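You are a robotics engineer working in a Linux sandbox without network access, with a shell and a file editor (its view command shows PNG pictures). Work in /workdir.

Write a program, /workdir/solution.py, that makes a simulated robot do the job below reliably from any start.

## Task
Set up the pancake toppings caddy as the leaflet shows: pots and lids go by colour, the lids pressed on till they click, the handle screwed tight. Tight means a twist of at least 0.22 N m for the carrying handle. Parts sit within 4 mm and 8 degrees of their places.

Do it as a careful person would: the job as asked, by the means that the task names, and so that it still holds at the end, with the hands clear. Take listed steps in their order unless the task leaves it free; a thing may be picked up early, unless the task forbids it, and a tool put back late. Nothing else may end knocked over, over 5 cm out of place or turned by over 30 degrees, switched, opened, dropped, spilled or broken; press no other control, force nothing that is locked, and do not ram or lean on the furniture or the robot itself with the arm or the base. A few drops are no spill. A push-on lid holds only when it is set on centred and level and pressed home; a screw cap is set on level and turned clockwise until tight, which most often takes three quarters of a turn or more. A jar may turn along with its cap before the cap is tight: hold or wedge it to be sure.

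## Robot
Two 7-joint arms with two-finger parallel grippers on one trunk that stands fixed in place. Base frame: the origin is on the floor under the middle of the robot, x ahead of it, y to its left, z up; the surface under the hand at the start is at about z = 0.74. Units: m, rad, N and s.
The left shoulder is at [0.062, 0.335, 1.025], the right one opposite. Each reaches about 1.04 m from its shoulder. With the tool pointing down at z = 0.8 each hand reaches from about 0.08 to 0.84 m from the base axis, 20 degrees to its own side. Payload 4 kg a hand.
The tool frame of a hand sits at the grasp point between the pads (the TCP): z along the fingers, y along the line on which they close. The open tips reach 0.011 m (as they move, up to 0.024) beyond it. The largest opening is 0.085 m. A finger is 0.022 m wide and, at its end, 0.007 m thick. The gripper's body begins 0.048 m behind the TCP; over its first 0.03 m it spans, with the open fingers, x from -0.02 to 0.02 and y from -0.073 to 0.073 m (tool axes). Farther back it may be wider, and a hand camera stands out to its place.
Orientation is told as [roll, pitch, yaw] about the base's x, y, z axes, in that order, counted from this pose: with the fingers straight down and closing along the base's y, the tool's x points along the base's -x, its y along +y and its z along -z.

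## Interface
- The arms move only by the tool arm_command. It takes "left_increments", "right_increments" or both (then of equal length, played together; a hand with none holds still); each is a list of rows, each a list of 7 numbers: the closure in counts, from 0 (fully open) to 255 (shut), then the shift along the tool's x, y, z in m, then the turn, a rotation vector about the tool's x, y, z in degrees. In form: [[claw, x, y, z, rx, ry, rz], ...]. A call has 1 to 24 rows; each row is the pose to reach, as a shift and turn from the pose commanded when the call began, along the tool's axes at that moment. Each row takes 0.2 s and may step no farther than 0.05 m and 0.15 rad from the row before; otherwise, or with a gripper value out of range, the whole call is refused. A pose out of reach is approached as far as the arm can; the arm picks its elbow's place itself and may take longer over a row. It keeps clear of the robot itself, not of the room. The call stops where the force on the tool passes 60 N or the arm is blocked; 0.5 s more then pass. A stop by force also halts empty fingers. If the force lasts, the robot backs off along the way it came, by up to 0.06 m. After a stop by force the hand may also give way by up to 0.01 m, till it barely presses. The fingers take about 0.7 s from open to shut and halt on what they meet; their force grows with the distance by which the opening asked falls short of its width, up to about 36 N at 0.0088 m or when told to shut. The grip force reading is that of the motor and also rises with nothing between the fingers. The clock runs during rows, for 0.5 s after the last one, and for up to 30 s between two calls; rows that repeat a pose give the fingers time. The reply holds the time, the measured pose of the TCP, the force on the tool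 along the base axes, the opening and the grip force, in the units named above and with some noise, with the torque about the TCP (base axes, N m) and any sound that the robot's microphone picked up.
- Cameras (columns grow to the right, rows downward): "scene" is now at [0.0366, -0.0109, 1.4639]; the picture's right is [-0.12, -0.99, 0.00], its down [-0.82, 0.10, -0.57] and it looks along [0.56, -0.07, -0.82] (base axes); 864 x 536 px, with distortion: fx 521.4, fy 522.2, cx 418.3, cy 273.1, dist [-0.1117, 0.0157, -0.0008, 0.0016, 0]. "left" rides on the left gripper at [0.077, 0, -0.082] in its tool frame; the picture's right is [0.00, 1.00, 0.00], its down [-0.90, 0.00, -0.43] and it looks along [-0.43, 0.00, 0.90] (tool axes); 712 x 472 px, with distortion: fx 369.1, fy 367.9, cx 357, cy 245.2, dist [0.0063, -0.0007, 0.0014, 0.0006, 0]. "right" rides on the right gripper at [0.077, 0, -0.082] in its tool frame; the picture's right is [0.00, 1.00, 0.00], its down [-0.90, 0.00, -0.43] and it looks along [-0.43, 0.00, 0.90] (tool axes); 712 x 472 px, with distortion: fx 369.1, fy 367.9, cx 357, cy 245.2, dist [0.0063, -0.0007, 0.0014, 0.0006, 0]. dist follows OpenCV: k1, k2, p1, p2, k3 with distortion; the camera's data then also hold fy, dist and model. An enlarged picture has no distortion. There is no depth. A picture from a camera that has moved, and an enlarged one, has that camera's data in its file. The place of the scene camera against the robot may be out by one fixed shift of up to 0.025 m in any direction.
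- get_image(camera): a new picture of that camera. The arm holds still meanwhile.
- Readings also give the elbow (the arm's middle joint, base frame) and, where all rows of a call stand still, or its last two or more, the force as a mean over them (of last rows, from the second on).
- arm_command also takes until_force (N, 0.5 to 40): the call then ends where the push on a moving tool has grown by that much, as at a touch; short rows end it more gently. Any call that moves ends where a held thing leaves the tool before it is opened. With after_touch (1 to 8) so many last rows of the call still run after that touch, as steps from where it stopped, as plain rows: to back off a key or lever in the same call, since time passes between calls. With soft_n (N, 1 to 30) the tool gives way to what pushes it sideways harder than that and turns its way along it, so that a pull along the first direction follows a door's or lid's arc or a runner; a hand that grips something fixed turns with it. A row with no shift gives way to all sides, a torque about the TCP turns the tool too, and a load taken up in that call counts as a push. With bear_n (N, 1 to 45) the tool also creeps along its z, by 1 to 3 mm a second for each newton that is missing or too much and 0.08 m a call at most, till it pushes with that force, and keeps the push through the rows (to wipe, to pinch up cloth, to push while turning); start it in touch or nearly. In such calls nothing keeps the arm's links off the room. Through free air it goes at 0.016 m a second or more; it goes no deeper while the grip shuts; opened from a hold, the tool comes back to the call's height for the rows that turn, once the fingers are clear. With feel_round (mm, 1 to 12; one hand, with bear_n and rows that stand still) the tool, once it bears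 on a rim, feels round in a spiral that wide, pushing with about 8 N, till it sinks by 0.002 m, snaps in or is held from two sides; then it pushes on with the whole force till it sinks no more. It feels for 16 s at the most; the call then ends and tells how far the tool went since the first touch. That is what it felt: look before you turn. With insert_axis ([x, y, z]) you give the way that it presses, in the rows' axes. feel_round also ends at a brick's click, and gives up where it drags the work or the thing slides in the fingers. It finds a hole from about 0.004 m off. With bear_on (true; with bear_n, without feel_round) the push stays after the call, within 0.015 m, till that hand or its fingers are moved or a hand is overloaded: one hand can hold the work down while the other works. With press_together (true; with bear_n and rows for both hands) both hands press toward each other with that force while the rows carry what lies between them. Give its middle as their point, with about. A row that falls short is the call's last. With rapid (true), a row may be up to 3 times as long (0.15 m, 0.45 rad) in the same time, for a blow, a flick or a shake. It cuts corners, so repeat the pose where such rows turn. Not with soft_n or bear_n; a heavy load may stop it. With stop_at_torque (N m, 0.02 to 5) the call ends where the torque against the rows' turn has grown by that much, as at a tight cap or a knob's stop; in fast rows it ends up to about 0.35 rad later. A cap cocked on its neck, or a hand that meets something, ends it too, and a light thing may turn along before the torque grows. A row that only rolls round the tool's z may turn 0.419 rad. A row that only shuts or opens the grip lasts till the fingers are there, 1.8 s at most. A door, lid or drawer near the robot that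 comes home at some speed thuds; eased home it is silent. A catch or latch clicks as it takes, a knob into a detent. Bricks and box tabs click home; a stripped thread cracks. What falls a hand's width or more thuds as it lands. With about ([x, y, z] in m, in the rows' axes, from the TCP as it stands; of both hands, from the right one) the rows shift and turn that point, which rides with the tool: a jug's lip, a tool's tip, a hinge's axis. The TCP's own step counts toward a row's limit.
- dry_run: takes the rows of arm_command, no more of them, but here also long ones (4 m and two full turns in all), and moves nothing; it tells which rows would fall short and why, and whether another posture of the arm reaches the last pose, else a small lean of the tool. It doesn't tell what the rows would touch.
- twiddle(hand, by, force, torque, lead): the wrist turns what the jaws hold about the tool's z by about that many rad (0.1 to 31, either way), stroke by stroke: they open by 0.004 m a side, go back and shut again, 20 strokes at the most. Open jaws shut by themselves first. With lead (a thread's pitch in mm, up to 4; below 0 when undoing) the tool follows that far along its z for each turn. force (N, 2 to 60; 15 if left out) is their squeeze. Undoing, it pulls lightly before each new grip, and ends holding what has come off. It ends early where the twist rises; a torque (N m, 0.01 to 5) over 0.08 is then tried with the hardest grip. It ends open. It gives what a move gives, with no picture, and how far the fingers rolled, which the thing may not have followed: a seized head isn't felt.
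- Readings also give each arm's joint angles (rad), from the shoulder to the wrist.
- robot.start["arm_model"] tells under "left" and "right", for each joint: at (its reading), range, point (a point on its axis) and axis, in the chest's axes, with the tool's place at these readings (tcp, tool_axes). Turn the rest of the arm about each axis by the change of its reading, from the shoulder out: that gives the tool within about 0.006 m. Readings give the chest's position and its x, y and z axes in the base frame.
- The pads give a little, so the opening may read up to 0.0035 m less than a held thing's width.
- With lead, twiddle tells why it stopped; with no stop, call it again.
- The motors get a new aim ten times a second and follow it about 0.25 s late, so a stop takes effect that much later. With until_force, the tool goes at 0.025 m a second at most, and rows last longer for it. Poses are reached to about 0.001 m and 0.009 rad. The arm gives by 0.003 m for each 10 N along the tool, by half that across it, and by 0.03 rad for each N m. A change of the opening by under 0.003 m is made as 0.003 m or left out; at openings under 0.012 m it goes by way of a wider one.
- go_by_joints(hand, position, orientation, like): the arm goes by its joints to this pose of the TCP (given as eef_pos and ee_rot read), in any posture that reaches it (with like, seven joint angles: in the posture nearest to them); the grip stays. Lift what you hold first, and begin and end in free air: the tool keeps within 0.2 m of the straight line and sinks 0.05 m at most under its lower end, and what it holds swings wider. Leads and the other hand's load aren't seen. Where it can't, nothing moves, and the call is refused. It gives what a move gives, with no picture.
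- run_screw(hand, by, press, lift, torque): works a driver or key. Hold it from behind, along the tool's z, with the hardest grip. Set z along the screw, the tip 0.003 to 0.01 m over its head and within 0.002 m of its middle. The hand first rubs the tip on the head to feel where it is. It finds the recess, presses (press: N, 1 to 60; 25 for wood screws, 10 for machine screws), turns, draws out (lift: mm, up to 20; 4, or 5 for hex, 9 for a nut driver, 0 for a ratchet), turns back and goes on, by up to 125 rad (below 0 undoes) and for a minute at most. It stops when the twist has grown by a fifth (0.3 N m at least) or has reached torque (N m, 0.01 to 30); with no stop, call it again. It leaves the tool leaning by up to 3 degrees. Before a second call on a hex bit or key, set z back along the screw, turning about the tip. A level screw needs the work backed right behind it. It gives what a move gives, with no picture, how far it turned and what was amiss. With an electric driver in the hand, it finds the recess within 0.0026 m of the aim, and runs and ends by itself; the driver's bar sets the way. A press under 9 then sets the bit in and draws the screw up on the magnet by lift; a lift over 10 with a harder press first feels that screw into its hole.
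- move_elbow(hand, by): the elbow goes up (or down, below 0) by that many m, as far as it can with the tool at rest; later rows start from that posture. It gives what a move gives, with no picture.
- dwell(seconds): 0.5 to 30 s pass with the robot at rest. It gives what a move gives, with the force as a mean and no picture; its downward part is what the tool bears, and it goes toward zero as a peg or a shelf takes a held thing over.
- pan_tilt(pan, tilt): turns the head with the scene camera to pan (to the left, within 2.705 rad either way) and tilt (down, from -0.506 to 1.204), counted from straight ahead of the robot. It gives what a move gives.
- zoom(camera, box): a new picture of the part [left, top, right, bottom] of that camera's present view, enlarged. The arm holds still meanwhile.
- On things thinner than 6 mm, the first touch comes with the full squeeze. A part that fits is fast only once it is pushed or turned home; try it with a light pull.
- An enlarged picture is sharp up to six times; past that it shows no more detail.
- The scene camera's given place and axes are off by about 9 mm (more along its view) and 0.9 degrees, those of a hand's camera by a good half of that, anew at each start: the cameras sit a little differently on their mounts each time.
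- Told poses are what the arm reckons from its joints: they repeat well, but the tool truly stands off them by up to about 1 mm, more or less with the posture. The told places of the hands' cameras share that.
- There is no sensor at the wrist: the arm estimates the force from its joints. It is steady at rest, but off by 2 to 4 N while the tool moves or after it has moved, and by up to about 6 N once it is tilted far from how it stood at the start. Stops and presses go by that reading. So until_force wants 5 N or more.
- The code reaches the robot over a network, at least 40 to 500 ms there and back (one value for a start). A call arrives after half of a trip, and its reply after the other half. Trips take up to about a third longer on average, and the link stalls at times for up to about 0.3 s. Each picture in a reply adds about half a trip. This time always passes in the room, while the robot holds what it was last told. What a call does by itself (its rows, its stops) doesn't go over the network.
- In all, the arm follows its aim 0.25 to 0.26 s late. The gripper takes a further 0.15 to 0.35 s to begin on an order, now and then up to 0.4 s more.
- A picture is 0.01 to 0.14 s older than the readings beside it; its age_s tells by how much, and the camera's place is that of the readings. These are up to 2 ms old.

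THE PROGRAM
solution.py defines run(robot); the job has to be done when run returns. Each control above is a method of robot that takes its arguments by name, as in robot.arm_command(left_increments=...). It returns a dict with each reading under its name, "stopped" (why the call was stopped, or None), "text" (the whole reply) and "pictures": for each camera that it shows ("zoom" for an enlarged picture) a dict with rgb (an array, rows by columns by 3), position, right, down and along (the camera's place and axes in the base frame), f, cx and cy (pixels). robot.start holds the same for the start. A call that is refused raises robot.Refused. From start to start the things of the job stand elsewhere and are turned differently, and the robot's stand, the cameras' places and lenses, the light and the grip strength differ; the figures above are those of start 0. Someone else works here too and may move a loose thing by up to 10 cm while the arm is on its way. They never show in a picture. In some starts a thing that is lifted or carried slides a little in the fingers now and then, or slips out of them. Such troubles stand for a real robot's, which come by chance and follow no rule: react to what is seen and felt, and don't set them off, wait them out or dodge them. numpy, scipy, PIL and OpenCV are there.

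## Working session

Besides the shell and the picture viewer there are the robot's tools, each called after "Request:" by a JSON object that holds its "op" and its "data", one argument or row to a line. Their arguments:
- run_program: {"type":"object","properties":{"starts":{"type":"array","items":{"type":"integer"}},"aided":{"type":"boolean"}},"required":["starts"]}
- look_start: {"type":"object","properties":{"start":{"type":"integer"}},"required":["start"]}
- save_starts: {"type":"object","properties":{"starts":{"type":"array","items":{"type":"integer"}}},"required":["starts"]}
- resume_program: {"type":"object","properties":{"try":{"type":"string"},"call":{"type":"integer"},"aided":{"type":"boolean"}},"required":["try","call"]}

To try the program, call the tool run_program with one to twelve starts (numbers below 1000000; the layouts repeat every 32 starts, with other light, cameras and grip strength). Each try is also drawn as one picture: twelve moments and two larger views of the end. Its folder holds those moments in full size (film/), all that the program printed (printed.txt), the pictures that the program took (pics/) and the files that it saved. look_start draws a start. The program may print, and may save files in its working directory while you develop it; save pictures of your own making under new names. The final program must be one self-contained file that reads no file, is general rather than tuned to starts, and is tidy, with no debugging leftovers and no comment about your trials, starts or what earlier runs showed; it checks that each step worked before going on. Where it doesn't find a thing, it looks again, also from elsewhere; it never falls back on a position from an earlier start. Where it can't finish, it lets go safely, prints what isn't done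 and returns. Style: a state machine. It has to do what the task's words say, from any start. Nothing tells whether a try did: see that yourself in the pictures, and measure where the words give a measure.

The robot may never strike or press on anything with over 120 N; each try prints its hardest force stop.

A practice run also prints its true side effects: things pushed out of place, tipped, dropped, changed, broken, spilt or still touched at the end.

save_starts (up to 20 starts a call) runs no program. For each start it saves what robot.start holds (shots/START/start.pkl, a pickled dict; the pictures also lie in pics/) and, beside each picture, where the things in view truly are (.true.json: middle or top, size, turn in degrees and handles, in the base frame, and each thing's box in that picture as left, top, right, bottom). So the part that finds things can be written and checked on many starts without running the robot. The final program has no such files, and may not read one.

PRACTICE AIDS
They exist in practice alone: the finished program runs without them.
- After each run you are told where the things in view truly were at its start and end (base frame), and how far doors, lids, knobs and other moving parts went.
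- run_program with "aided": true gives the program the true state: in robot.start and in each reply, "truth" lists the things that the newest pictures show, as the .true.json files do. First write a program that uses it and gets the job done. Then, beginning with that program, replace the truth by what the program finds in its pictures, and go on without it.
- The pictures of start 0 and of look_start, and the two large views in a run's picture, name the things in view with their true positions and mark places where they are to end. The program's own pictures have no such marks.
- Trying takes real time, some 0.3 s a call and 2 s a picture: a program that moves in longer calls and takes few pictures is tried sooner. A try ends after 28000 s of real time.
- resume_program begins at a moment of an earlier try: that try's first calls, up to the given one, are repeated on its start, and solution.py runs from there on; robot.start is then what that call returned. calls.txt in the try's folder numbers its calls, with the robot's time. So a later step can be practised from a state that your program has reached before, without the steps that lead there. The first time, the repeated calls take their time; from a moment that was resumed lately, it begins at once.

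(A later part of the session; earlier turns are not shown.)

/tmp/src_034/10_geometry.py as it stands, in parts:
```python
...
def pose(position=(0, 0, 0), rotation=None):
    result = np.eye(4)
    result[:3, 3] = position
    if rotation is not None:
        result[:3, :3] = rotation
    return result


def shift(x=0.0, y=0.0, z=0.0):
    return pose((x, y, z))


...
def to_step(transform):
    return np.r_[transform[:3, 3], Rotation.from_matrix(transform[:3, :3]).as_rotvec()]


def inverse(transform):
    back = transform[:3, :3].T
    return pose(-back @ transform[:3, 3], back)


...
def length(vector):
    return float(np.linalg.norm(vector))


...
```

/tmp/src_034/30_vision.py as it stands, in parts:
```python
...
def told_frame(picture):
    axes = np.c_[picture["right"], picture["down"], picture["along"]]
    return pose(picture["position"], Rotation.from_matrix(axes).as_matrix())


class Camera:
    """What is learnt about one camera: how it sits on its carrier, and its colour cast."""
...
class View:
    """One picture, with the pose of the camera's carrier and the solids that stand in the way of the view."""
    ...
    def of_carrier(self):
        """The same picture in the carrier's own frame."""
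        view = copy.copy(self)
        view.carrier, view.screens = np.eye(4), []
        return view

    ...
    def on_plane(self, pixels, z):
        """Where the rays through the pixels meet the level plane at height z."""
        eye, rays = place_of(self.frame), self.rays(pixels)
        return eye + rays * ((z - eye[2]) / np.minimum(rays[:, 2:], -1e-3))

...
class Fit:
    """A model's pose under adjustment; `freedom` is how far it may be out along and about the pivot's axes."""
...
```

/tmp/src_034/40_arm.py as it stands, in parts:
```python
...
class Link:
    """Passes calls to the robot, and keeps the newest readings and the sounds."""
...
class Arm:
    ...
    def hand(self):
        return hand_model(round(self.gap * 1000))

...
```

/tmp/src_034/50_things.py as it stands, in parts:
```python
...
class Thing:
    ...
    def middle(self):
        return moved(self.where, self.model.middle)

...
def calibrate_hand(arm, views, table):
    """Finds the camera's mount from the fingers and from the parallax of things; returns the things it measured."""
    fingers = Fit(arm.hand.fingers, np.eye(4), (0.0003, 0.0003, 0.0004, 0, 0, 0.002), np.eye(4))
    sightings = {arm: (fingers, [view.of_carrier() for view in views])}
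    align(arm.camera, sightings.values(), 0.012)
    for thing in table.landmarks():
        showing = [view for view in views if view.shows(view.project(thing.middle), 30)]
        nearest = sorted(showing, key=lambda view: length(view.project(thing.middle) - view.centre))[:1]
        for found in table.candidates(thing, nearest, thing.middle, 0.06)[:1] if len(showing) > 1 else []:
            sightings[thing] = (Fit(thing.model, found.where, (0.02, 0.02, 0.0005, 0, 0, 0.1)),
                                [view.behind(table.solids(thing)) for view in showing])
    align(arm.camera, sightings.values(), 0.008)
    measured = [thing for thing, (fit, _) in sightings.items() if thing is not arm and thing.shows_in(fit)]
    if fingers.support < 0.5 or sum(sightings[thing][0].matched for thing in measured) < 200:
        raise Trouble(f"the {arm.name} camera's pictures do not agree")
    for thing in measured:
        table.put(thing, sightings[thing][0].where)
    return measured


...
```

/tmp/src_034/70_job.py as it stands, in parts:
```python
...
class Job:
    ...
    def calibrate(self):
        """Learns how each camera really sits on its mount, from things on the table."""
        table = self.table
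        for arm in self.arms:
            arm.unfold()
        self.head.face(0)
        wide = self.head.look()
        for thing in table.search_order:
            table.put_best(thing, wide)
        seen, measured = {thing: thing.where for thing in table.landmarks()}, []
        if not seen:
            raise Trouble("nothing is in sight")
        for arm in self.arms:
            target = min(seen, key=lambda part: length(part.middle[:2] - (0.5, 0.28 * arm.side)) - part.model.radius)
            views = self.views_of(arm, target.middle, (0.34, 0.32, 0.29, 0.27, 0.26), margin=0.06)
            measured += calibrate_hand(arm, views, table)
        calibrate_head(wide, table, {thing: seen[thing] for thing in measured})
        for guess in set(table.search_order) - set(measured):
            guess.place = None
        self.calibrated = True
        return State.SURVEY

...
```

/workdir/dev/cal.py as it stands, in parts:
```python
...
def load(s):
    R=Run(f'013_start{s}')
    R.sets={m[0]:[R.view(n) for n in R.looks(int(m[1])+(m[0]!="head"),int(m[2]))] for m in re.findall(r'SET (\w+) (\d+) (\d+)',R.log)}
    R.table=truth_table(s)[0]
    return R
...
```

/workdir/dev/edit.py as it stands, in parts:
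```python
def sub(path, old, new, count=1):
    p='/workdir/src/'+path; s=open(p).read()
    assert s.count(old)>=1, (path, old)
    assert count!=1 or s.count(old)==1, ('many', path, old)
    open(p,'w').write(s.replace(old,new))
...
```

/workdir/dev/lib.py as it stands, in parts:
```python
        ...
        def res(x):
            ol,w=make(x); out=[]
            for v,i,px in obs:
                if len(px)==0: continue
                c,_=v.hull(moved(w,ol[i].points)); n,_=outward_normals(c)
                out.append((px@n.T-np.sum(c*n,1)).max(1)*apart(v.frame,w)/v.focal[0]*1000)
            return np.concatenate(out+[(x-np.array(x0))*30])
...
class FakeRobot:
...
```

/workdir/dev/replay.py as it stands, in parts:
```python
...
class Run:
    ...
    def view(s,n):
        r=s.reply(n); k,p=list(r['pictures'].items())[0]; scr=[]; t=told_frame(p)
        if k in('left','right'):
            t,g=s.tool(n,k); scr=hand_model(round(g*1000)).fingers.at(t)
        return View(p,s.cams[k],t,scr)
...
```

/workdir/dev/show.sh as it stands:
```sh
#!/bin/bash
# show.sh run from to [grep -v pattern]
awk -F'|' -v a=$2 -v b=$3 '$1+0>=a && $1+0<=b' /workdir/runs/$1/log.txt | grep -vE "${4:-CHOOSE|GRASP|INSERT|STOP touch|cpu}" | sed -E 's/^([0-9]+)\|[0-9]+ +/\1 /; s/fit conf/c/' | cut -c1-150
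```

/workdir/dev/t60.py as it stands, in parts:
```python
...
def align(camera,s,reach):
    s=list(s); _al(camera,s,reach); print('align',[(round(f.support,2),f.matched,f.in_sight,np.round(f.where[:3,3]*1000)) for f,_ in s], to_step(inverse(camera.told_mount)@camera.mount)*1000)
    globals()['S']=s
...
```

Request:
{"op": "save_starts", "data": {
  "starts": [1020,1021,1022,1023,1024,1025,1026,1027,1028,1029,1030,1031,1032,1033,1034,1035,1036,1037,1038,1039]
}}

```text
shots/1020: start.pkl, pics/000_scene.true.json, pics/000_right.true.json, pics/000_left.true.json
shots/1021: start.pkl, pics/000_scene.true.json, pics/000_right.true.json, pics/000_left.true.json
shots/1022: start.pkl, pics/000_scene.true.json, pics/000_right.true.json, pics/000_left.true.json
shots/1023: start.pkl, pics/000_scene.true.json, pics/000_right.true.json, pics/000_left.true.json
shots/1024: start.pkl, pics/000_scene.true.json, pics/000_right.true.json, pics/000_left.true.json
shots/1025: start.pkl, pics/000_scene.true.json, pics/000_right.true.json, pics/000_left.true.json
shots/1026: start.pkl, pics/000_scene.true.json, pics/000_right.true.json, pics/000_left.true.json
shots/1027: start.pkl, pics/000_scene.true.json, pics/000_right.true.json, pics/000_left.true.json
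shots/1028: start.pkl, pics/000_scene.true.json, pics/000_right.true.json, pics/000_left.true.json
shots/1029: start.pkl, pics/000_scene.true.json, pics/000_right.true.json, pics/000_left.true.json
shots/1030: start.pkl, pics/000_scene.true.json, pics/000_right.true.json, pics/000_left.true.json
shots/1031: start.pkl, pics/000_scene.true.json, pics/000_right.true.json, pics/000_left.true.json
shots/1032: start.pkl, pics/000_scene.true.json, pics/000_right.true.json, pics/000_left.true.json
shots/1033: start.pkl, pics/000_scene.true.json, pics/000_right.true.json, pics/000_left.true.json
shots/1034: start.pkl, pics/000_scene.true.json, pics/000_right.true.json, pics/000_left.true.json
shots/1035: start.pkl, pics/000_scene.true.json, pics/000_right.true.json, pics/000_left.true.json
shots/1036: start.pkl, pics/000_scene.true.json, pics/000_right.true.json, pics/000_left.true.json
shots/1037: start.pkl, pics/000_scene.true.json, pics/000_right.true.json, pics/000_left.true.json
shots/1038: start.pkl, pics/000_scene.true.json, pics/000_right.true.json, pics/000_left.true.json
shots/1039: start.pkl, pics/000_scene.true.json, pics/000_right.true.json, pics/000_left.true.json
```

Request:
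{"op": "save_starts", "data": {
  "starts": [1040,1041,1042,1043,1044,1045,1046,1047,1048,1049,1050,1051,1052,1053,1054,1055,1056,1057,1058,1059]
}}

```text
shots/1040: start.pkl, pics/000_scene.true.json, pics/000_right.true.json, pics/000_left.true.json
shots/1041: start.pkl, pics/000_scene.true.json, pics/000_right.true.json, pics/000_left.true.json
shots/1042: start.pkl, pics/000_scene.true.json, pics/000_right.true.json, pics/000_left.true.json
shots/1043: start.pkl, pics/000_scene.true.json, pics/000_right.true.json, pics/000_left.true.json
shots/1044: start.pkl, pics/000_scene.true.json, pics/000_right.true.json, pics/000_left.true.json
shots/1045: start.pkl, pics/000_scene.true.json, pics/000_right.true.json, pics/000_left.true.json
shots/1046: start.pkl, pics/000_scene.true.json, pics/000_right.true.json, pics/000_left.true.json
shots/1047: start.pkl, pics/000_scene.true.json, pics/000_right.true.json, pics/000_left.true.json
shots/1048: start.pkl, pics/000_scene.true.json, pics/000_right.true.json, pics/000_left.true.json
shots/1049: start.pkl, pics/000_scene.true.json, pics/000_right.true.json, pics/000_left.true.json
shots/1050: start.pkl, pics/000_scene.true.json, pics/000_right.true.json, pics/000_left.true.json
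shots/1051: start.pkl, pics/000_scene.true.json, pics/000_right.true.json, pics/000_left.true.json
shots/1052: start.pkl, pics/000_scene.true.json, pics/000_right.true.json, pics/000_left.true.json
shots/1053: start.pkl, pics/000_scene.true.json, pics/000_right.true.json, pics/000_left.true.json
shots/1054: start.pkl, pics/000_scene.true.json, pics/000_right.true.json, pics/000_left.true.json
shots/1055: start.pkl, pics/000_scene.true.json, pics/000_right.true.json, pics/000_left.true.json
shots/1056: start.pkl, pics/000_scene.true.json, pics/000_right.true.json, pics/000_left.true.json
shots/1057: start.pkl, pics/000_scene.true.json, pics/000_right.true.json, pics/000_left.true.json
shots/1058: start.pkl, pics/000_scene.true.json, pics/000_right.true.json, pics/000_left.true.json
shots/1059: start.pkl, pics/000_scene.true.json, pics/000_right.true.json, pics/000_left.true.json
```

```bash
cd /workdir; cat > dev/t61.py <<'EOF'
exec(open('/workdir/dev/replay.py').read())
import time
def one(arm,views,starts,reach):
    cam=arm.camera; res=[]
    for off in starts:
        cam.mount=cam.told_mount@shift(*off)
        f=Fit(arm.hand.fingers, np.eye(4), (0.0003, 0.0003, 0.0004, 0, 0, 0.002), np.eye(4))
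        align(cam,[(f,views)],reach); res.append((f.support,cam.mount))
    return res
G=list(itertools.product((0,0.007,-0.007),repeat=2)); out=[]
for s in sorted(int(x) for x in os.listdir('/workdir/shots')):
    L=Link(FakeRobot(s))
    for n in('left','right'):
        arm=Arm(L,n); v=[View(L.robot.start['pictures'][n],arm.camera,arm.tool,[]).of_carrier()]
        a=one(arm,v,[(0,0)],0.012)[0]; t0=time.time(); r=one(arm,v,G,0.008); b=max(r,key=lambda x:x[0]); dt=time.time()-t0
        good=sum(x[0]>b[0]-0.1 for x in r); st=to_step(inverse(arm.camera.told_mount)@b[1])*1000
        out.append([a[0],b[0],good,*st])
        if a[0]<b[0]-0.1 or b[0]<0.75 or good<3: print(s,n,'%.2f %.2f'%(a[0],b[0]),good,st.round(1),'%.2fs'%dt)
out=np.array(out); print(len(out),out.mean(0),out.std(0),abs(out).max(0),sep='\n')
EOF
python3 dev/t61.py
```

```text
10 right 0.85 0.96 3 [-1.3  2.6  3.4 -2.3  1.8  4.1] 0.19s
11 right 0.91 0.91 2 [ 2.1 13.8  5.3 -7.9  4.5  7.4] 0.19s
13 left 0.69 0.82 1 [ 3.2  0.2 -2.8 -0.7  2.4 -1.6] 0.17s
23 left 0.71 0.97 3 [  8.1  -3.1  -0.6   0.2   0.1 -14. ] 0.17s
109 left 0.89 0.68 6 [ -4.4   0.7  10.5  -2.2  -4.2 -41.2] 0.17s
130 left 0.89 0.89 2 [-1.1  3.1 21.9 -3.9 -2.  -7.8] 0.17s
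160 left 0.73 0.73 4 [-2.  -2.4 -4.6  4.4  8.   0.7] 0.18s
162 left 0.97 0.97 2 [  0.1  -1.7  12.1  -5.9  -2.6 -11.9] 0.16s
167 right 0.49 1.00 3 [ 2.2  0.2 11.3 -3.6  4.  -1.6] 0.16s
1000 left 0.75 0.74 5 [ 3.7  2.1  1.4  4.  -0.3 19. ] 0.17s
1009 right 0.24 0.95 2 [  4.7  -5.1 -13.6   2.8   3.7   8.3] 0.17s
1012 left 0.99 0.99 2 [-4.4 -9.  -0.1  5.5 -0.  -5.7] 0.19s
1015 left 0.93 0.82 1 [  1.7  -4.2 -16.6   4.7   3.   -4.9] 0.17s
1016 right 0.85 1.00 3 [-0.8  3.8  6.1 -5.8  6.3 -2.7] 0.18s
1020 right 0.89 0.90 2 [ -0.    3.3 -11.3  -3.4  -3.5  -6.4] 0.17s
1027 right 0.44 0.92 4 [ 3.5 -2.8 -1.8  0.5  4.1 -1. ] 0.17s
1028 right 0.20 0.98 3 [-7.9 -1.5 -2.8 -3.8 -8.  -5.1] 0.17s
1031 left 0.94 0.78 1 [  0.3   2.3 -21.8  -1.9   5.3  -7.3] 0.17s
1050 left 0.30 0.87 2 [ -0.9 -10.2  -5.8   1.9  -1.    0.6] 0.17s
1050 right 0.39 1.00 3 [ 7.5  0.8  5.1 -4.7  5.7  2.6] 0.18s
234
[ 0.9061  0.9243  4.9359 -0.0671  0.2545 -0.7385 -1.3472  1.5313 -1.014 ]
[0.1133 0.0651 1.3744 3.1701 2.9558 6.5192 3.2708 4.2993 7.1689]
[ 1.      1.      9.      8.7563 13.8129 21.8796 10.1571 12.6928 41.2467]
```

```bash
cd /workdir; sed -i 's/G=list(itertools.product((0,0.007,-0.007),repeat=2))/G=list(itertools.product((0,0.006,-0.006),(0,0.006,-0.006),(0,0.012,-0.012)))/; s/if a\[0\]<b\[0\]-0.1 or b\[0\]<0.75 or good<3/if a[0]>b[0]+0.05 or b[0]<0.8 or good<5/' dev/t61.py; python3 dev/t61.py
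```

```text
13 left 0.69 0.82 1 [ 3.2  0.2 -2.8 -0.7  2.4 -1.6] 0.52s
133 left 0.78 0.78 18 [-3.4  0.7  8.  -3.4  2.9 -7.6] 0.53s
137 left 0.78 0.79 14 [ 1.7  1.9 -9.6 -0.5 10.1  6. ] 0.52s
160 left 0.73 0.73 18 [-1.9 -2.3 -4.6  4.6  7.8  0.8] 0.52s
163 left 0.76 0.77 13 [ 0.7 -0.6  3.9  2.7  4.6  1.3] 0.54s
165 left 0.79 0.79 16 [ 0.8 -3.9 -7.3 -0.4 -3.7 -7.4] 0.56s
166 left 0.77 0.77 13 [ 4.5  4.1  4.1 -0.1 -1.1 -9.7] 0.58s
1000 left 0.75 0.76 15 [ 2.2  0.6  3.6 -1.8  0.1 -3.7] 0.56s
1023 left 0.77 0.78 12 [ -3.1   0.8 -10.1  -1.7  -3.4  -1.4] 0.54s
1031 left 0.94 0.94 4 [  2.1   3.  -23.2  -3.4  -0.   11.3] 0.58s
1046 left 0.80 0.80 17 [-4.   1.2 -1.6 -1.5  7.7  1.2] 0.55s
1050 left 0.30 0.87 4 [ -0.9 -10.2  -5.8   1.7  -1.2   0.8] 0.61s
1059 left 0.75 0.75 14 [ 4.9 -2.5  3.3  0.2  6.9 -3.7] 0.53s
234
[ 0.9061  0.9279 14.2991 -0.0499  0.2428 -0.7221 -1.3844  1.4954 -0.8222]
[0.1133 0.0611 3.7764 3.1574 2.9548 6.5767 3.2679 4.2781 6.5749]
[ 1.      1.     25.      8.7491 13.7929 23.209  10.1571 12.6928 22.0716]
```

```bash
cd /workdir; python3 - <<'EOF'
exec(open('dev/edit.py').read())
sub('50_things.py','''    fingers = Fit(arm.hand.fingers, np.eye(4), (0.0003, 0.0003, 0.0004, 0, 0, 0.002), np.eye(4))
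    sightings = {arm: (fingers, [view.of_carrier() for view in views])}
    align(arm.camera, sightings.values(), 0.012)
''','''    def by_fingers(first_guess):
        arm.camera.mount = arm.camera.told_mount @ pose(first_guess)
        fit = Fit(arm.hand.fingers, np.eye(4), (0.0003, 0.0003, 0.0004, 0, 0, 0.002), np.eye(4))
        align(arm.camera, [(fit, from_hand)], 0.008)
        return fit.support, fit, arm.camera.mount

    from_hand = [view.of_carrier() for view in views]
    guesses = np.array(list(itertools.product((0, 1, -1), repeat=3))) * (0.006, 0.006, 0.012)
    _, fingers, arm.camera.mount = max(map(by_fingers, guesses), key=lambda outcome: outcome[0])
    sightings = {arm: (fingers, from_hand)}
''')
EOF
python3 dev/t60.py | tail -2 | cut -c1-400; python3 -c "
import json;print(json.load(open('/workdir/shots/1000/pics/000_scene.true.json'))[:1] if isinstance(json.load(open('/workdir/shots/1000/pics/000_scene.true.json')),list) else str(json.load(open('/workdir/shots/1000/pics/000_scene.true.json')))[:600])"
```

```text
align [(np.float64(0.88), np.int64(438), 495, array([ 0., -0., -0.])), (np.float64(0.22), np.int64(32), 73, array([690.,  37., 740.])), (np.float64(0.93), np.int64(2026), 2180, array([482., 168., 740.]))] [  7.6318  -3.1739  -0.7915  -0.288   -0.1701 -15.0658]
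['deck']
{'time_s': 0.0, 'things': [{'name': 'marble cooler', 'centre': [0.554, 0.0, 0.783], 'size': [0.23, 0.172, 0.086], 'yaw': -176.0, 'tilt': 0, 'foot_top_z': [0.74, 0.826], 'box': [376, 195, 486, 320]}, {'name': 'ice pack', 'centre': [0.749, 0.07, 0.748], 'size': [0.054, 0.13, 0.017], 'yaw': 5.0, 'tilt': 0, 'foot_top_z': [0.74, 0.757], 'box': [360, 166, 428, 193]}, {'name': 'ice pack', 'centre': [0.721, -0.082, 0.748], 'size': [0.054, 0.13, 0.017], 'yaw': 2.0, 'tilt': 0, 'foot_top_z': [0.74, 0.757], 'box': [438, 179, 507, 204]}, {'name': 'sour cream pot', 'centre': [0.753, -0.286, 0.766], 'size': 
```

```bash
cd /workdir; cat > dev/t62.py <<'EOF'
exec(open('/workdir/dev/replay.py').read())
out=[]
for s in sorted(int(x) for x in os.listdir('/workdir/shots')):
    p=FakeRobot(s).start['pictures']['scene']; v=View(p,Camera(p,told_frame(p)),told_frame(p),[])
    T=json.load(open(f'/workdir/shots/{s}/pics/000_scene.true.json'))['things']; e=[]
    for t in T:
        if 'lid' in t['name'] or 'ice' in t['name'] or 'deck' in t['name']:
            b=t['box']; c=[(b[0]+b[2])/2,(b[1]+b[3])/2]
            if 'lid' in t['name']: e.append(v.on_plane([c],t['centre'][2])[0][:2]-t['centre'][:2])
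    if e: out.append(np.median(e,0))
out=np.array(out)*1000; n=np.linalg.norm(out,axis=1); print(len(out),out.mean(0),out.std(0),np.sort(n)[-12:].round())
EOF
python3 dev/t62.py
```

```text
Traceback (most recent call last):
  File "/workdir/dev/t62.py", line 8, in <module>
    b=t['box']; c=[(b[0]+b[2])/2,(b[1]+b[3])/2]
      ~^^^^^^^
KeyError: 'box'
```

```bash
cd /workdir; sed -i "s/if 'lid' in t\['name'\] or 'ice' in t\['name'\] or 'deck' in t\['name'\]:/if 'box' in t:/" dev/t62.py; python3 dev/t62.py
```

```text
117 [ 4.5495 -4.0831] [12.6048 11.7641] [29. 29. 29. 29. 30. 32. 33. 35. 37. 37. 43. 43.]
```

```bash
cd /workdir; python3 - <<'EOF'
exec(open('dev/edit.py').read())
sub('70_job.py','''            target = min(seen, key=lambda part: length(part.middle[:2] - (0.5, 0.28 * arm.side)) - part.model.radius)
''','''            near = sorted(seen, key=lambda part: length(part.middle[:2] - (0.5, 0.28 * arm.side)) - part.model.radius)
            target = near[self.troubles[None] % len(near[:3])]
''')
EOF
dev/build.sh dev/debug.py
```

```text
(no output)
```

Request:
{"op": "run_program", "data": {
  "starts": [23,24,26,27,29,1050,1028,1031]
}}

```text
start 23: the program ran to its end; ended at 1265 s after 656 calls; force stops 0; side effects: none; picture: runs/039_start23/film.png
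truly, at the start (base frame, m): marble cooler middle [0.548, -0.055, 0.783], turned -91.0 degrees; ice pack middle [0.689, 0.017, 0.748], turned -2.0 degrees; ice pack middle [0.722, -0.131, 0.748], turned -1.0 degrees; sour cream pot middle [0.694, -0.325, 0.766], turned -96.0 degrees; apple sauce pot middle [0.565, -0.268, 0.766], turned -94.0 degrees; chives pot middle [0.681, -0.246, 0.766], turned -86.0 degrees; cranberry pot middle [0.597, -0.37, 0.766], turned -121.0 degrees; caddy deck middle [0.482, 0.169, 0.754], turned 0.0 degrees; topping spoon middle [0.713, 0.389, 0.809], turned -92.0 degrees; topping spoon middle [0.712, 0.339, 0.809], turned -92.0 degrees; topping spoon middle [0.711, 0.289, 0.809], turned -92.0 degrees; topping spoon middle [0.709, 0.239, 0.809], turned -92.0 degrees; blue pot lid middle [0.833, -0.344, 0.752], turned 79.0 degrees; yellow pot lid middle [0.441, -0.374, 0.752], turned 141.0 degrees; green pot lid middle [0.672, -0.465, 0.752], turned -10.0 degrees; red pot lid middle [0.361, -0.157, 0.752], turned -176.0 degrees
truly, at the end (base frame, m): marble cooler middle [0.549, -0.055, 0.783], turned -91.0 degrees; sour cream pot middle [0.589, -0.006, 0.797], turned -34.0 degrees; apple sauce pot middle [0.587, -0.106, 0.797], turned -20.0 degrees; chives pot middle [0.51, -0.005, 0.797], turned 15.0 degrees; cranberry pot middle [0.509, -0.104, 0.797], turned -67.0 degrees; caddy deck middle [0.549, -0.055, 0.799], turned -91.0 degrees; topping spoon middle [0.586, -0.151, 0.815], turned -91.0 degrees; topping spoon middle [0.509, -0.149, 0.815], turned -91.0 degrees; topping spoon middle [0.511, 0.041, 0.815], turned -91.0 degrees; topping spoon middle [0.589, 0.039, 0.815], turned -91.0 degrees; blue pot lid middle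 [0.589, -0.006, 0.828], turned 108.0 degrees; yellow pot lid middle [0.587, -0.106, 0.828], turned 156.0 degrees; green pot lid middle [0.51, -0.005, 0.828], turned 6.0 degrees; red pot lid middle [0.509, -0.104, 0.828], turned 178.0 degrees; carrying handle middle [0.549, -0.055, 0.846], turned -102.0 degrees; sieve disc middle [0.53, 0.545, 0.75], turned -90.0 degrees
blue pot: right arm: stopped in row 6 (right hand): the held thing left the tool; the commanded pose is now the measured one
spoon: it faces the wrong way
spoon: it does not stand in its hole
The caddy is set up.

start 24: the program ran to its end; ended at 955 s after 546 calls; force stops 0; side effects: none; picture: runs/039_start24/film.png
truly, at the start (base frame, m): marble cooler middle [0.564, -0.026, 0.783], turned -93.0 degrees; ice pack middle [0.81, 0.291, 0.748], turned 166.0 degrees; ice pack middle [0.748, -0.063, 0.748], turned 7.0 degrees; sour cream pot middle [0.696, -0.299, 0.766], turned -47.0 degrees; apple sauce pot middle [0.604, -0.208, 0.766], turned -91.0 degrees; chives pot middle [0.705, -0.195, 0.766], turned -77.0 degrees; cranberry pot middle [0.6, -0.315, 0.766], turned -60.0 degrees; caddy deck middle [0.477, 0.24, 0.754], turned -94.0 degrees; topping spoon middle [0.705, 0.439, 0.809], turned -98.0 degrees; topping spoon middle [0.698, 0.389, 0.809], turned -98.0 degrees; topping spoon middle [0.691, 0.34, 0.809], turned -98.0 degrees; topping spoon middle [0.684, 0.29, 0.809], turned -98.0 degrees; blue pot lid middle [0.77, -0.403, 0.752], turned -99.0 degrees; yellow pot lid middle [0.457, -0.38, 0.752], turned 85.0 degrees; green pot lid middle [0.579, -0.463, 0.752], turned -27.0 degrees; red pot lid middle [0.424, -0.258, 0.752], turned 38.0 degrees
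truly, at the end (base frame, m): marble cooler middle [0.563, -0.025, 0.783], turned -93.0 degrees; ice pack middle [0.566, 0.025, 0.762], turned 87.0 degrees; ice pack middle [0.561, -0.074, 0.762], turned -93.0 degrees; sour cream pot middle [0.605, 0.023, 0.797], turned 0.0 degrees; apple sauce pot middle [0.599, -0.077, 0.797], turned -138.0 degrees; chives pot middle [0.527, 0.028, 0.797], turned 30.0 degrees; cranberry pot middle [0.522, -0.073, 0.797], turned -25.0 degrees; caddy deck middle [0.563, -0.025, 0.799], turned -93.0 degrees; topping spoon middle [0.596, -0.122, 0.815], turned -93.0 degrees; topping spoon middle [0.518, -0.117, 0.815], turned -94.0 degrees; topping spoon middle [0.529, 0.072, 0.815], turned -93.0 degrees; topping spoon middle [0.607, 0.068, 0.815], turned -94.0 degrees; blue pot lid middle [0.605, 0.023, 0.828], turned -69.0 degrees; yellow pot lid middle [0.599, -0.077, 0.828], turned 82.0 degrees; green pot lid middle [0.527, 0.028, 0.828], turned 59.0 degrees; red pot lid middle [0.522, -0.073, 0.828], turned 53.0 degrees
The caddy is set up.

start 26: the program ran to its end; ended at 1325 s after 705 calls; force stops 0; side effects: none; picture: runs/039_start26/film.png
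truly, at the start (base frame, m): marble cooler middle [0.567, 0.02, 0.783], turned 98.0 degrees; ice pack middle [0.735, 0.13, 0.748], turned 0.0 degrees; ice pack middle [0.731, -0.025, 0.748], turned 3.0 degrees; sour cream pot middle [0.884, -0.28, 0.766], turned 89.0 degrees; apple sauce pot middle [0.64, -0.19, 0.766], turned 156.0 degrees; chives pot middle [0.729, -0.145, 0.766], turned -166.0 degrees; cranberry pot middle [0.736, -0.29, 0.766], turned -119.0 degrees; caddy deck middle [0.491, 0.379, 0.754], turned -16.0 degrees; topping spoon middle [0.721, 0.446, 0.809], turned -99.0 degrees; topping spoon middle [0.713, 0.397, 0.809], turned -99.0 degrees; topping spoon middle [0.705, 0.348, 0.809], turned -99.0 degrees; topping spoon middle [0.698, 0.298, 0.809], turned -99.0 degrees; blue pot lid middle [0.77, -0.418, 0.752], turned 115.0 degrees; yellow pot lid middle [0.558, -0.289, 0.752], turned -144.0 degrees; green pot lid middle [0.677, -0.388, 0.752], turned -100.0 degrees; red pot lid middle [0.548, -0.182, 0.752], turned -77.0 degrees
truly, at the end (base frame, m): marble cooler middle [0.563, 0.019, 0.783], turned 96.0 degrees; ice pack middle [0.568, -0.031, 0.762], turned 96.0 degrees; sour cream pot middle [0.597, 0.072, 0.797], turned 36.0 degrees; apple sauce pot middle [0.607, -0.027, 0.797], turned -118.0 degrees; chives pot middle [0.519, 0.064, 0.797], turned -75.0 degrees; cranberry pot middle [0.529, -0.036, 0.797], turned -75.0 degrees; caddy deck middle [0.563, 0.018, 0.799], turned -84.0 degrees; topping spoon middle [0.611, -0.072, 0.815], turned -84.0 degrees; topping spoon middle [0.534, -0.08, 0.815], turned -84.0 degrees; topping spoon middle [0.515, 0.109, 0.815], turned -84.0 degrees; topping spoon middle [0.592, 0.117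, 0.815], turned -83.0 degrees; blue pot lid middle [0.597, 0.072, 0.828], turned 156.0 degrees; yellow pot lid middle [0.607, -0.027, 0.828], turned -148.0 degrees; green pot lid middle [0.519, 0.064, 0.828], turned -99.0 degrees; red pot lid middle [0.529, -0.036, 0.828], turned -65.0 degrees; carrying handle middle [0.563, 0.019, 0.846], turned 33.0 degrees
ice pack: it stopped 6 mm above its place
spoon: it does not stand in its hole
The caddy is set up.

start 27: the program ran to its end; ended at 1127 s after 598 calls; force stops 0; side effects: none; picture: runs/039_start27/film.png
truly, at the start (base frame, m): marble cooler middle [0.488, 0.087, 0.783], turned 22.0 degrees; ice pack middle [0.706, 0.084, 0.748], turned -15.0 degrees; ice pack middle [0.711, -0.08, 0.748], turned 0.0 degrees; sour cream pot middle [0.735, -0.3, 0.766], turned -102.0 degrees; apple sauce pot middle [0.627, -0.214, 0.766], turned -88.0 degrees; chives pot middle [0.708, -0.196, 0.766], turned -96.0 degrees; cranberry pot middle [0.642, -0.319, 0.766], turned -76.0 degrees; caddy deck middle [0.519, 0.337, 0.754], turned 11.0 degrees; topping spoon middle [0.725, 0.405, 0.809], turned -89.0 degrees; topping spoon middle [0.726, 0.355, 0.809], turned -89.0 degrees; topping spoon middle [0.727, 0.305, 0.809], turned -89.0 degrees; topping spoon middle [0.728, 0.255, 0.809], turned -89.0 degrees; blue pot lid middle [0.717, -0.417, 0.752], turned -52.0 degrees; yellow pot lid middle [0.436, -0.282, 0.752], turned 26.0 degrees; green pot lid middle [0.609, -0.434, 0.752], turned 26.0 degrees; red pot lid middle [0.491, -0.104, 0.752], turned -93.0 degrees
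truly, at the end (base frame, m): marble cooler middle [0.488, 0.087, 0.783], turned 22.0 degrees; ice pack middle [0.442, 0.069, 0.762], turned 22.0 degrees; sour cream pot middle [0.427, 0.105, 0.797], turned -125.0 degrees; apple sauce pot middle [0.521, 0.142, 0.797], turned -56.0 degrees; chives pot middle [0.455, 0.032, 0.797], turned -80.0 degrees; cranberry pot middle [0.548, 0.068, 0.797], turned -86.0 degrees; caddy deck middle [0.488, 0.087, 0.799], turned 21.0 degrees; topping spoon middle [0.562, 0.158, 0.815], turned 22.0 degrees; topping spoon middle [0.591, 0.085, 0.815], turned 21.0 degrees; topping spoon middle [0.385, 0.089, 0.815], turned 21.0 degrees; topping spoon middle [0.414, 0.015, 0.815], turned 22.0 degrees; blue pot lid middle [0.427, 0.105, 0.828], turned -2.0 degrees; yellow pot lid middle [0.521, 0.142, 0.828], turned 66.0 degrees; green pot lid middle [0.455, 0.032, 0.828], turned 75.0 degrees; red pot lid middle [0.548, 0.068, 0.828], turned -91.0 degrees; carrying handle middle [0.488, 0.087, 0.846], turned -52.0 degrees
spoon: it faces the wrong way
The caddy is set up.

start 29: the program ran to its end; ended at 1205 s after 637 calls; force stops 0; side effects: none; picture: runs/039_start29/film.png
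truly, at the start (base frame, m): marble cooler middle [0.555, 0.062, 0.783], turned -87.0 degrees; ice pack middle [0.728, 0.19, 0.748], turned -1.0 degrees; ice pack middle [0.732, 0.042, 0.748], turned 4.0 degrees; sour cream pot middle [0.725, -0.213, 0.766], turned -61.0 degrees; apple sauce pot middle [0.598, -0.111, 0.766], turned -83.0 degrees; chives pot middle [0.716, -0.097, 0.766], turned 7.0 degrees; cranberry pot middle [0.624, -0.221, 0.766], turned -65.0 degrees; caddy deck middle [0.504, 0.38, 0.754], turned 94.0 degrees; topping spoon middle [0.647, 0.522, 0.809], turned -67.0 degrees; topping spoon middle [0.667, 0.476, 0.809], turned -67.0 degrees; topping spoon middle [0.687, 0.431, 0.809], turned -67.0 degrees; blue pot lid middle [0.757, -0.345, 0.752], turned 136.0 degrees; yellow pot lid middle [0.457, -0.302, 0.752], turned -137.0 degrees; green pot lid middle [0.588, -0.365, 0.752], turned -120.0 degrees; red pot lid middle [0.396, -0.027, 0.752], turned -20.0 degrees; carrying handle middle [0.612, 0.3, 0.756], turned 7.0 degrees
truly, at the end (base frame, m): marble cooler middle [0.554, 0.062, 0.783], turned -87.0 degrees; ice pack middle [0.557, 0.012, 0.762], turned 93.0 degrees; sour cream pot middle [0.517, 0.011, 0.797], turned -17.0 degrees; apple sauce pot middle [0.512, 0.11, 0.797], turned -16.0 degrees; chives pot middle [0.595, 0.016, 0.797], turned 78.0 degrees; cranberry pot middle [0.591, 0.114, 0.797], turned -31.0 degrees; caddy deck middle [0.554, 0.063, 0.799], turned 93.0 degrees; topping spoon middle [0.588, 0.16, 0.815], turned 93.0 degrees; topping spoon middle [0.51, 0.155, 0.815], turned 92.0 degrees; topping spoon middle [0.598, -0.031, 0.815], turned 94.0 degrees; topping spoon middle [0.52, -0.034, 0.815], turned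 93.0 degrees; blue pot lid middle [0.517, 0.011, 0.828], turned 177.0 degrees; yellow pot lid middle [0.512, 0.11, 0.828], turned -66.0 degrees; green pot lid middle [0.595, 0.016, 0.828], turned -109.0 degrees; red pot lid middle [0.591, 0.114, 0.828], turned 23.0 degrees; carrying handle middle [0.554, 0.062, 0.846], turned -9.0 degrees
blue pot: the fingers touched something on the way down
spoon: it faces the wrong way
spoon: it faces the wrong way
The caddy is set up.

start 1050: the program ran to its end; ended at 1067 s after 608 calls; force stops 0; side effects: none; picture: runs/039_start1050/film.png
truly, at the start (base frame, m): marble cooler middle [0.567, 0.02, 0.783], turned 98.0 degrees; ice pack middle [0.735, 0.13, 0.748], turned 0.0 degrees; ice pack middle [0.731, -0.025, 0.748], turned 3.0 degrees; sour cream pot middle [0.884, -0.28, 0.766], turned 89.0 degrees; apple sauce pot middle [0.64, -0.19, 0.766], turned 156.0 degrees; chives pot middle [0.729, -0.145, 0.766], turned -166.0 degrees; cranberry pot middle [0.736, -0.29, 0.766], turned -119.0 degrees; caddy deck middle [0.491, 0.379, 0.754], turned -16.0 degrees; topping spoon middle [0.721, 0.446, 0.809], turned -99.0 degrees; topping spoon middle [0.713, 0.397, 0.809], turned -99.0 degrees; topping spoon middle [0.705, 0.348, 0.809], turned -99.0 degrees; topping spoon middle [0.698, 0.298, 0.809], turned -99.0 degrees; blue pot lid middle [0.77, -0.418, 0.752], turned 115.0 degrees; yellow pot lid middle [0.558, -0.289, 0.752], turned -144.0 degrees; green pot lid middle [0.677, -0.388, 0.752], turned -100.0 degrees; red pot lid middle [0.548, -0.182, 0.752], turned -77.0 degrees
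truly, at the end (base frame, m): marble cooler middle [0.567, 0.02, 0.783], turned 98.0 degrees; ice pack middle [0.561, 0.07, 0.762], turned 98.0 degrees; sour cream pot middle [0.598, 0.074, 0.797], turned 35.0 degrees; apple sauce pot middle [0.614, -0.025, 0.797], turned 114.0 degrees; chives pot middle [0.522, 0.063, 0.797], turned -86.0 degrees; cranberry pot middle [0.535, -0.036, 0.797], turned -65.0 degrees; caddy deck middle [0.568, 0.019, 0.799], turned -82.0 degrees; topping spoon middle [0.619, -0.07, 0.815], turned -82.0 degrees; topping spoon middle [0.542, -0.08, 0.815], turned -82.0 degrees; topping spoon middle [0.516, 0.108, 0.815], turned -83.0 degrees; topping spoon middle [0.593, 0.119, 0.815], turned -82.0 degrees; blue pot lid middle [0.598, 0.074, 0.828], turned 150.0 degrees; yellow pot lid middle [0.614, -0.025, 0.828], turned -145.0 degrees; green pot lid middle [0.522, 0.063, 0.828], turned -89.0 degrees; red pot lid middle [0.535, -0.036, 0.828], turned -56.0 degrees; carrying handle middle [0.567, 0.02, 0.846], turned -4.0 degrees
The caddy is set up.

start 1028: the program ran to its end; ended at 1032 s after 542 calls; force stops 0; side effects: none; picture: runs/039_start1028/film.png
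truly, at the start (base frame, m): marble cooler middle [0.384, -0.169, 0.783], turned 49.0 degrees; ice pack middle [0.69, -0.061, 0.748], turned 86.0 degrees; ice pack middle [0.695, -0.196, 0.748], turned 67.0 degrees; sour cream pot middle [0.774, -0.392, 0.766], turned -93.0 degrees; apple sauce pot middle [0.605, -0.306, 0.766], turned 68.0 degrees; chives pot middle [0.689, -0.366, 0.766], turned -77.0 degrees; cranberry pot middle [0.61, -0.399, 0.766], turned -91.0 degrees; caddy deck middle [0.479, 0.152, 0.754], turned 38.0 degrees; topping spoon middle [0.729, 0.304, 0.809], turned -92.0 degrees; topping spoon middle [0.727, 0.254, 0.809], turned -92.0 degrees; topping spoon middle [0.726, 0.204, 0.809], turned -92.0 degrees; topping spoon middle [0.724, 0.154, 0.809], turned -92.0 degrees; blue pot lid middle [0.797, -0.531, 0.752], turned 98.0 degrees; yellow pot lid middle [0.522, -0.464, 0.752], turned 85.0 degrees; green pot lid middle [0.533, -0.568, 0.752], turned -13.0 degrees; red pot lid middle [0.413, -0.402, 0.752], turned -149.0 degrees
truly, at the end (base frame, m): marble cooler middle [0.384, -0.169, 0.783], turned 49.0 degrees; ice pack middle [0.351, -0.206, 0.762], turned 49.0 degrees; sour cream pot middle [0.322, -0.18, 0.797], turned 133.0 degrees; apple sauce pot middle [0.387, -0.106, 0.797], turned 113.0 degrees; chives pot middle [0.382, -0.232, 0.797], turned -22.0 degrees; cranberry pot middle [0.446, -0.156, 0.797], turned -66.0 degrees; caddy deck middle [0.384, -0.168, 0.799], turned 49.0 degrees; topping spoon middle [0.352, -0.266, 0.815], turned 49.0 degrees; topping spoon middle [0.292, -0.215, 0.815], turned 49.0 degrees; topping spoon middle [0.417, -0.071, 0.815], turned 50.0 degrees; topping spoon middle [0.476, -0.122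, 0.815], turned 49.0 degrees; blue pot lid middle [0.322, -0.18, 0.828], turned 63.0 degrees; yellow pot lid middle [0.387, -0.106, 0.828], turned 129.0 degrees; green pot lid middle [0.382, -0.232, 0.828], turned 53.0 degrees; red pot lid middle [0.446, -0.156, 0.828], turned -127.0 degrees; carrying handle middle [0.384, -0.169, 0.846], turned -8.0 degrees
The caddy is set up.

start 1031: the program ran to its end; ended at 1531 s after 767 calls; force stops 0; side effects: none; picture: runs/039_start1031/film.png
truly, at the start (base frame, m): marble cooler middle [0.451, -0.018, 0.783], turned 26.0 degrees; ice pack middle [0.729, 0.069, 0.748], turned 3.0 degrees; ice pack middle [0.652, 0.063, 0.748], turned -178.0 degrees; sour cream pot middle [0.764, -0.306, 0.766], turned -98.0 degrees; apple sauce pot middle [0.588, -0.21, 0.766], turned 82.0 degrees; chives pot middle [0.675, -0.168, 0.766], turned -96.0 degrees; cranberry pot middle [0.601, -0.316, 0.766], turned -108.0 degrees; caddy deck middle [0.456, 0.259, 0.754], turned -78.0 degrees; topping spoon middle [0.699, 0.443, 0.809], turned -90.0 degrees; topping spoon middle [0.699, 0.393, 0.809], turned -90.0 degrees; topping spoon middle [0.699, 0.343, 0.809], turned -90.0 degrees; topping spoon middle [0.698, 0.293, 0.809], turned -90.0 degrees; blue pot lid middle [0.699, -0.428, 0.752], turned -169.0 degrees; yellow pot lid middle [0.472, -0.368, 0.752], turned -57.0 degrees; green pot lid middle [0.606, -0.445, 0.752], turned -81.0 degrees; red pot lid middle [0.448, -0.205, 0.752], turned -179.0 degrees
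truly, at the end (base frame, m): marble cooler middle [0.451, -0.018, 0.783], turned 26.0 degrees; ice pack middle [0.497, 0.004, 0.762], turned -154.0 degrees; sour cream pot middle [0.512, -0.032, 0.797], turned -99.0 degrees; apple sauce pot middle [0.423, -0.075, 0.797], turned 104.0 degrees; chives pot middle [0.478, 0.039, 0.797], turned -73.0 degrees; cranberry pot middle [0.389, -0.005, 0.797], turned -121.0 degrees; caddy deck middle [0.45, -0.018, 0.799], turned -154.0 degrees; topping spoon middle [0.382, -0.095, 0.815], turned -154.0 degrees; topping spoon middle [0.348, -0.025, 0.815], turned -154.0 degrees; topping spoon middle [0.553, -0.012, 0.815], turned -154.0 degrees; topping spoon middle [0.518, 0.059, 0.815], turned -155.0 degrees; blue pot lid middle [0.512, -0.032, 0.828], turned -119.0 degrees; yellow pot lid middle [0.423, -0.075, 0.828], turned -10.0 degrees; green pot lid middle [0.478, 0.039, 0.828], turned -21.0 degrees; red pot lid middle [0.389, -0.005, 0.828], turned -172.0 degrees; carrying handle middle [0.451, -0.018, 0.846], turned -147.0 degrees
deck: left arm: stopped in row 4 (left hand): the held thing left the tool; the commanded pose is now the measured one
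deck: left arm: stopped in row 1 (left hand): the held thing left the tool; the commanded pose is now the measured one
handle: it is no longer between the fingers
handle: right arm: stopped in row 8 (right hand): the held thing left the tool; the commanded pose is now the measured one
spoon: it does not stand in its hole
The caddy is set up.
```

```bash
cd /workdir
for r in runs/039_start*; do echo == $r; grep -nE "TROUBLE" $r/log.txt | cut -c1-140; done; grep -E "twiddle|handle" runs/039_start24/log.txt | tail -12 | cut -c1-220
```

```text
== runs/039_start1028
== runs/039_start1031
93:143|301 TROUBLE left arm: stopped in row 4 (left hand): the held thing left the tool; the commanded pose is now the measured one
128:181|380 TROUBLE left arm: stopped in row 1 (left hand): the held thing left the tool; the commanded pose is now the measured one
178:255|541 TROUBLE it is no longer between the fingers
214:308|682 TROUBLE right arm: stopped in row 8 (right hand): the held thing left the tool; the commanded pose is now the measured one
449:722|1420 TROUBLE it does not stand in its hole
== runs/039_start1050
== runs/039_start23
176:300|630 TROUBLE right arm: stopped in row 6 (right hand): the held thing left the tool; the commanded pose is now the measured one
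300:514|980 TROUBLE it faces the wrong way
336:574|1079 TROUBLE it does not stand in its hole
== runs/039_start24
== runs/039_start26
88:129|296 TROUBLE it stopped 6 mm above its place
376:663|1221 TROUBLE it does not stand in its hole
== runs/039_start27
326:560|1063 TROUBLE it faces the wrong way
== runs/039_start29
174:285|595 TROUBLE the fingers touched something on the way down
302:503|960 TROUBLE it faces the wrong way
338:559|1062 TROUBLE it faces the wrong way
199|388   fit conf handle 0.90/63 (0.6 0.5 -0.0)10.5d 
199|388 GRASP handle 
206|396   fit conf handle 0.97/108 (-0.2 -0.8 -0.0)4.1d 
206|396   fit conf handle 0.90/172 (0.1 0.1 -0.0)2.8d 
209|399 CARRY handle held (-0.2 0.0 0.4)0.0d gap 35.6
214|405 INSERT handle 
217|409 SCREW handle at (0.4 -0.4 4.1)0.3d F[ 1.  -2.  -0.1]
218|474    twiddle 15.708 6 None [0.5637, -0.0247, 0.8851] [-0.06, 0.25, 0.12]
219|511    twiddle 3.351 4 the twist at the wrist rose to the torque asked for [0.5638, -0.025, 0.8861] [-0.13, 0.19, 0.06]
219|511 RELEASE handle 
221|514 CHOOSE handle 
546|955   fit stay handle 0.88/60 (0.6 -0.4 -0.0)3.8d 
```

View /workdir/runs/039_start24/film.png

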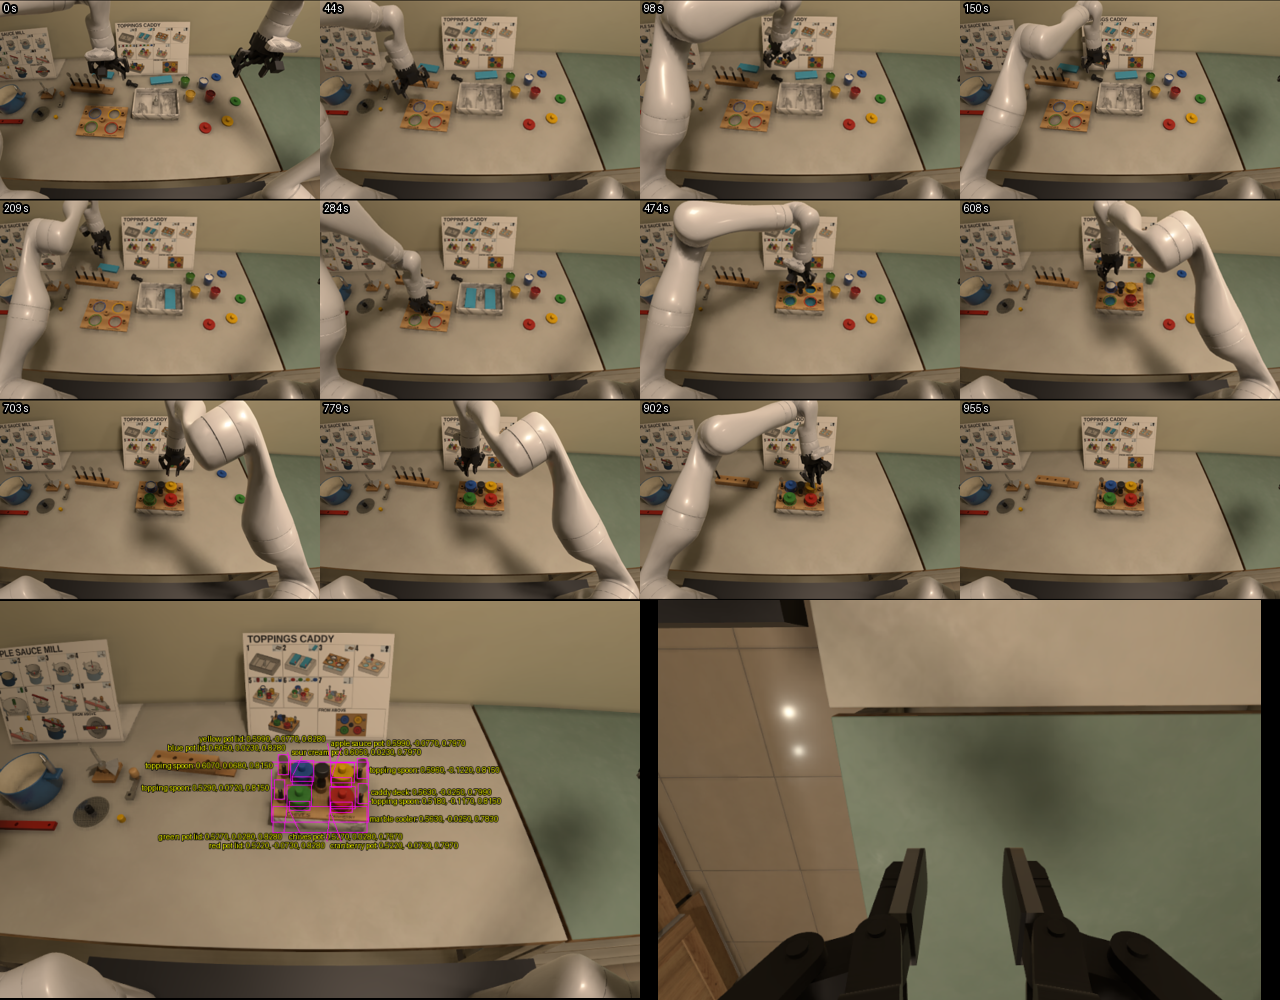

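```bash
cd /workdir; echo == 26 ice; dev/show.sh 039_start26 108 140 'CHOOSE|cpu' | cut -c1-130; echo == 29 pot; dev/show.sh 039_start29 272 310 'CHOOSE|cpu' | cut -c1-140
```

```text
== 26 ice
108 SLID (6.0 -0.0 -6.2)2.2d
108 hold 
108 fit meas cooler 0.79/488 (-0.3 0.0 0.0)0.1d 
110 hold 
110 fit meas cooler 0.79/393 (-0.2 -0.5 0.0)0.2d 
115 INSERT ice pack 
116 arm_command STOP touch  
118 lean sank 0.2 h 9.8
119 hold 
120 arm_command     [0.0003, 0.0018, -0.0036] chest
121 arm_command STOP touch  
123 lean sank 0.0 h 6.5
124 SLID (0.8 0.0 0.5)3.6d
124 hold 
125 arm_command     [-0.0012, -0.0008, 0.0] chest p
126 arm_command STOP touch  
128 lean sank 0.1 h 6.4
129 hold 
129 TROUBLE it stopped 6 mm above its place
129 RECOVER ice pack 
135 SURVEY ice pack 
139 c leaflet 0.90/183 (1.1 -0.2 0.0)0.1d 
139 c deck 0.85/200 (-0.1 -0.0 -0.0)0.0d 
139 c spoon rack 0.99/108 (0.9 0.6 -0.0)0.1d 
139 c cooler 0.64/391 (-4.4 -2.9 0.0)2.3d 
139 c ice pack 0.98/42 (2.0 0.7 -0.0)0.1d 
139 cand ice pack None 0.81/53@(396.9 -78.2) 0.45/42@(425.8 -76.2)
== 29 pot
275 INSERT green pot 
276 arm_command STOP touch  
278 lean sank 0.2 h -0.2
278 RELEASE green pot at (0.3 0.3 -0.2)0.3d F[ 0.9 -1.4 -0.9]
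281 APPROACH blue pot right cost 0.9 w52 yaw -169 lean 0 final True from (724.2 -214.8 766.0) to (517.3 10.0 771.0)
283 c blue pot 1.00/83 (0.3 0.8 0.0)7.3d 
283 GRASP blue pot 
285 arm_command STOP touch  
285 TROUBLE the fingers touched something on the way down
285 RECOVER blue pot 
287 SURVEY blue pot 
289 c leaflet 0.94/178 (1.4 0.4 0.0)0.1d 
289 c spoon rack 1.00/108 (1.3 0.6 0.0)0.1d 
289 c deck 0.88/148 (0.1 -0.2 0.0)0.2d 
289 cand red lid None 1.00/24@(395.5 -27.6)
290 cand red lid 0.04 1.00/122@(394.1 -28.6)
290 cand green lid None 1.00/24@(587.8 -365.9)
291 cand green lid 0.04 0.99/100@(586.1 -366.1)
291 cand yellow lid None 1.00/24@(456.3 -302.5)
292 cand yellow lid 0.04 1.00/112@(454.8 -302.7)
292 cand blue lid None 0.58/24@(762.0 -348.3)
293 cand blue lid 0.04 0.95/88@(755.7 -346.1)
293 cand blue pot None 0.50/24@(717.7 -266.8) 0.00/16@(554.0 609.0) 0.00/18@(668.0 102.0)
300 exam blue pot 0.2 (725.8 -213.4) True (714.1 -267.6 766.0) 
304 c blue pot 0.94/190 (-0.1 0.4 -0.0)5.7d 
305 APPROACH blue pot right cost 1.4 w52 yaw -178 lean 0 final True from (714.0 -267.2 766.0) to (517.3 9.9 771.0)
307 c blue pot 1.00/84 (0.1 -0.0 0.0)0.6d 
307 GRASP blue pot 
310 c blue pot 0.75/126 (-0.4 0.6 -0.0)4.0d 
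310 c blue pot 0.83/209 (0.1 -0.3 0.0)0.5d 
```

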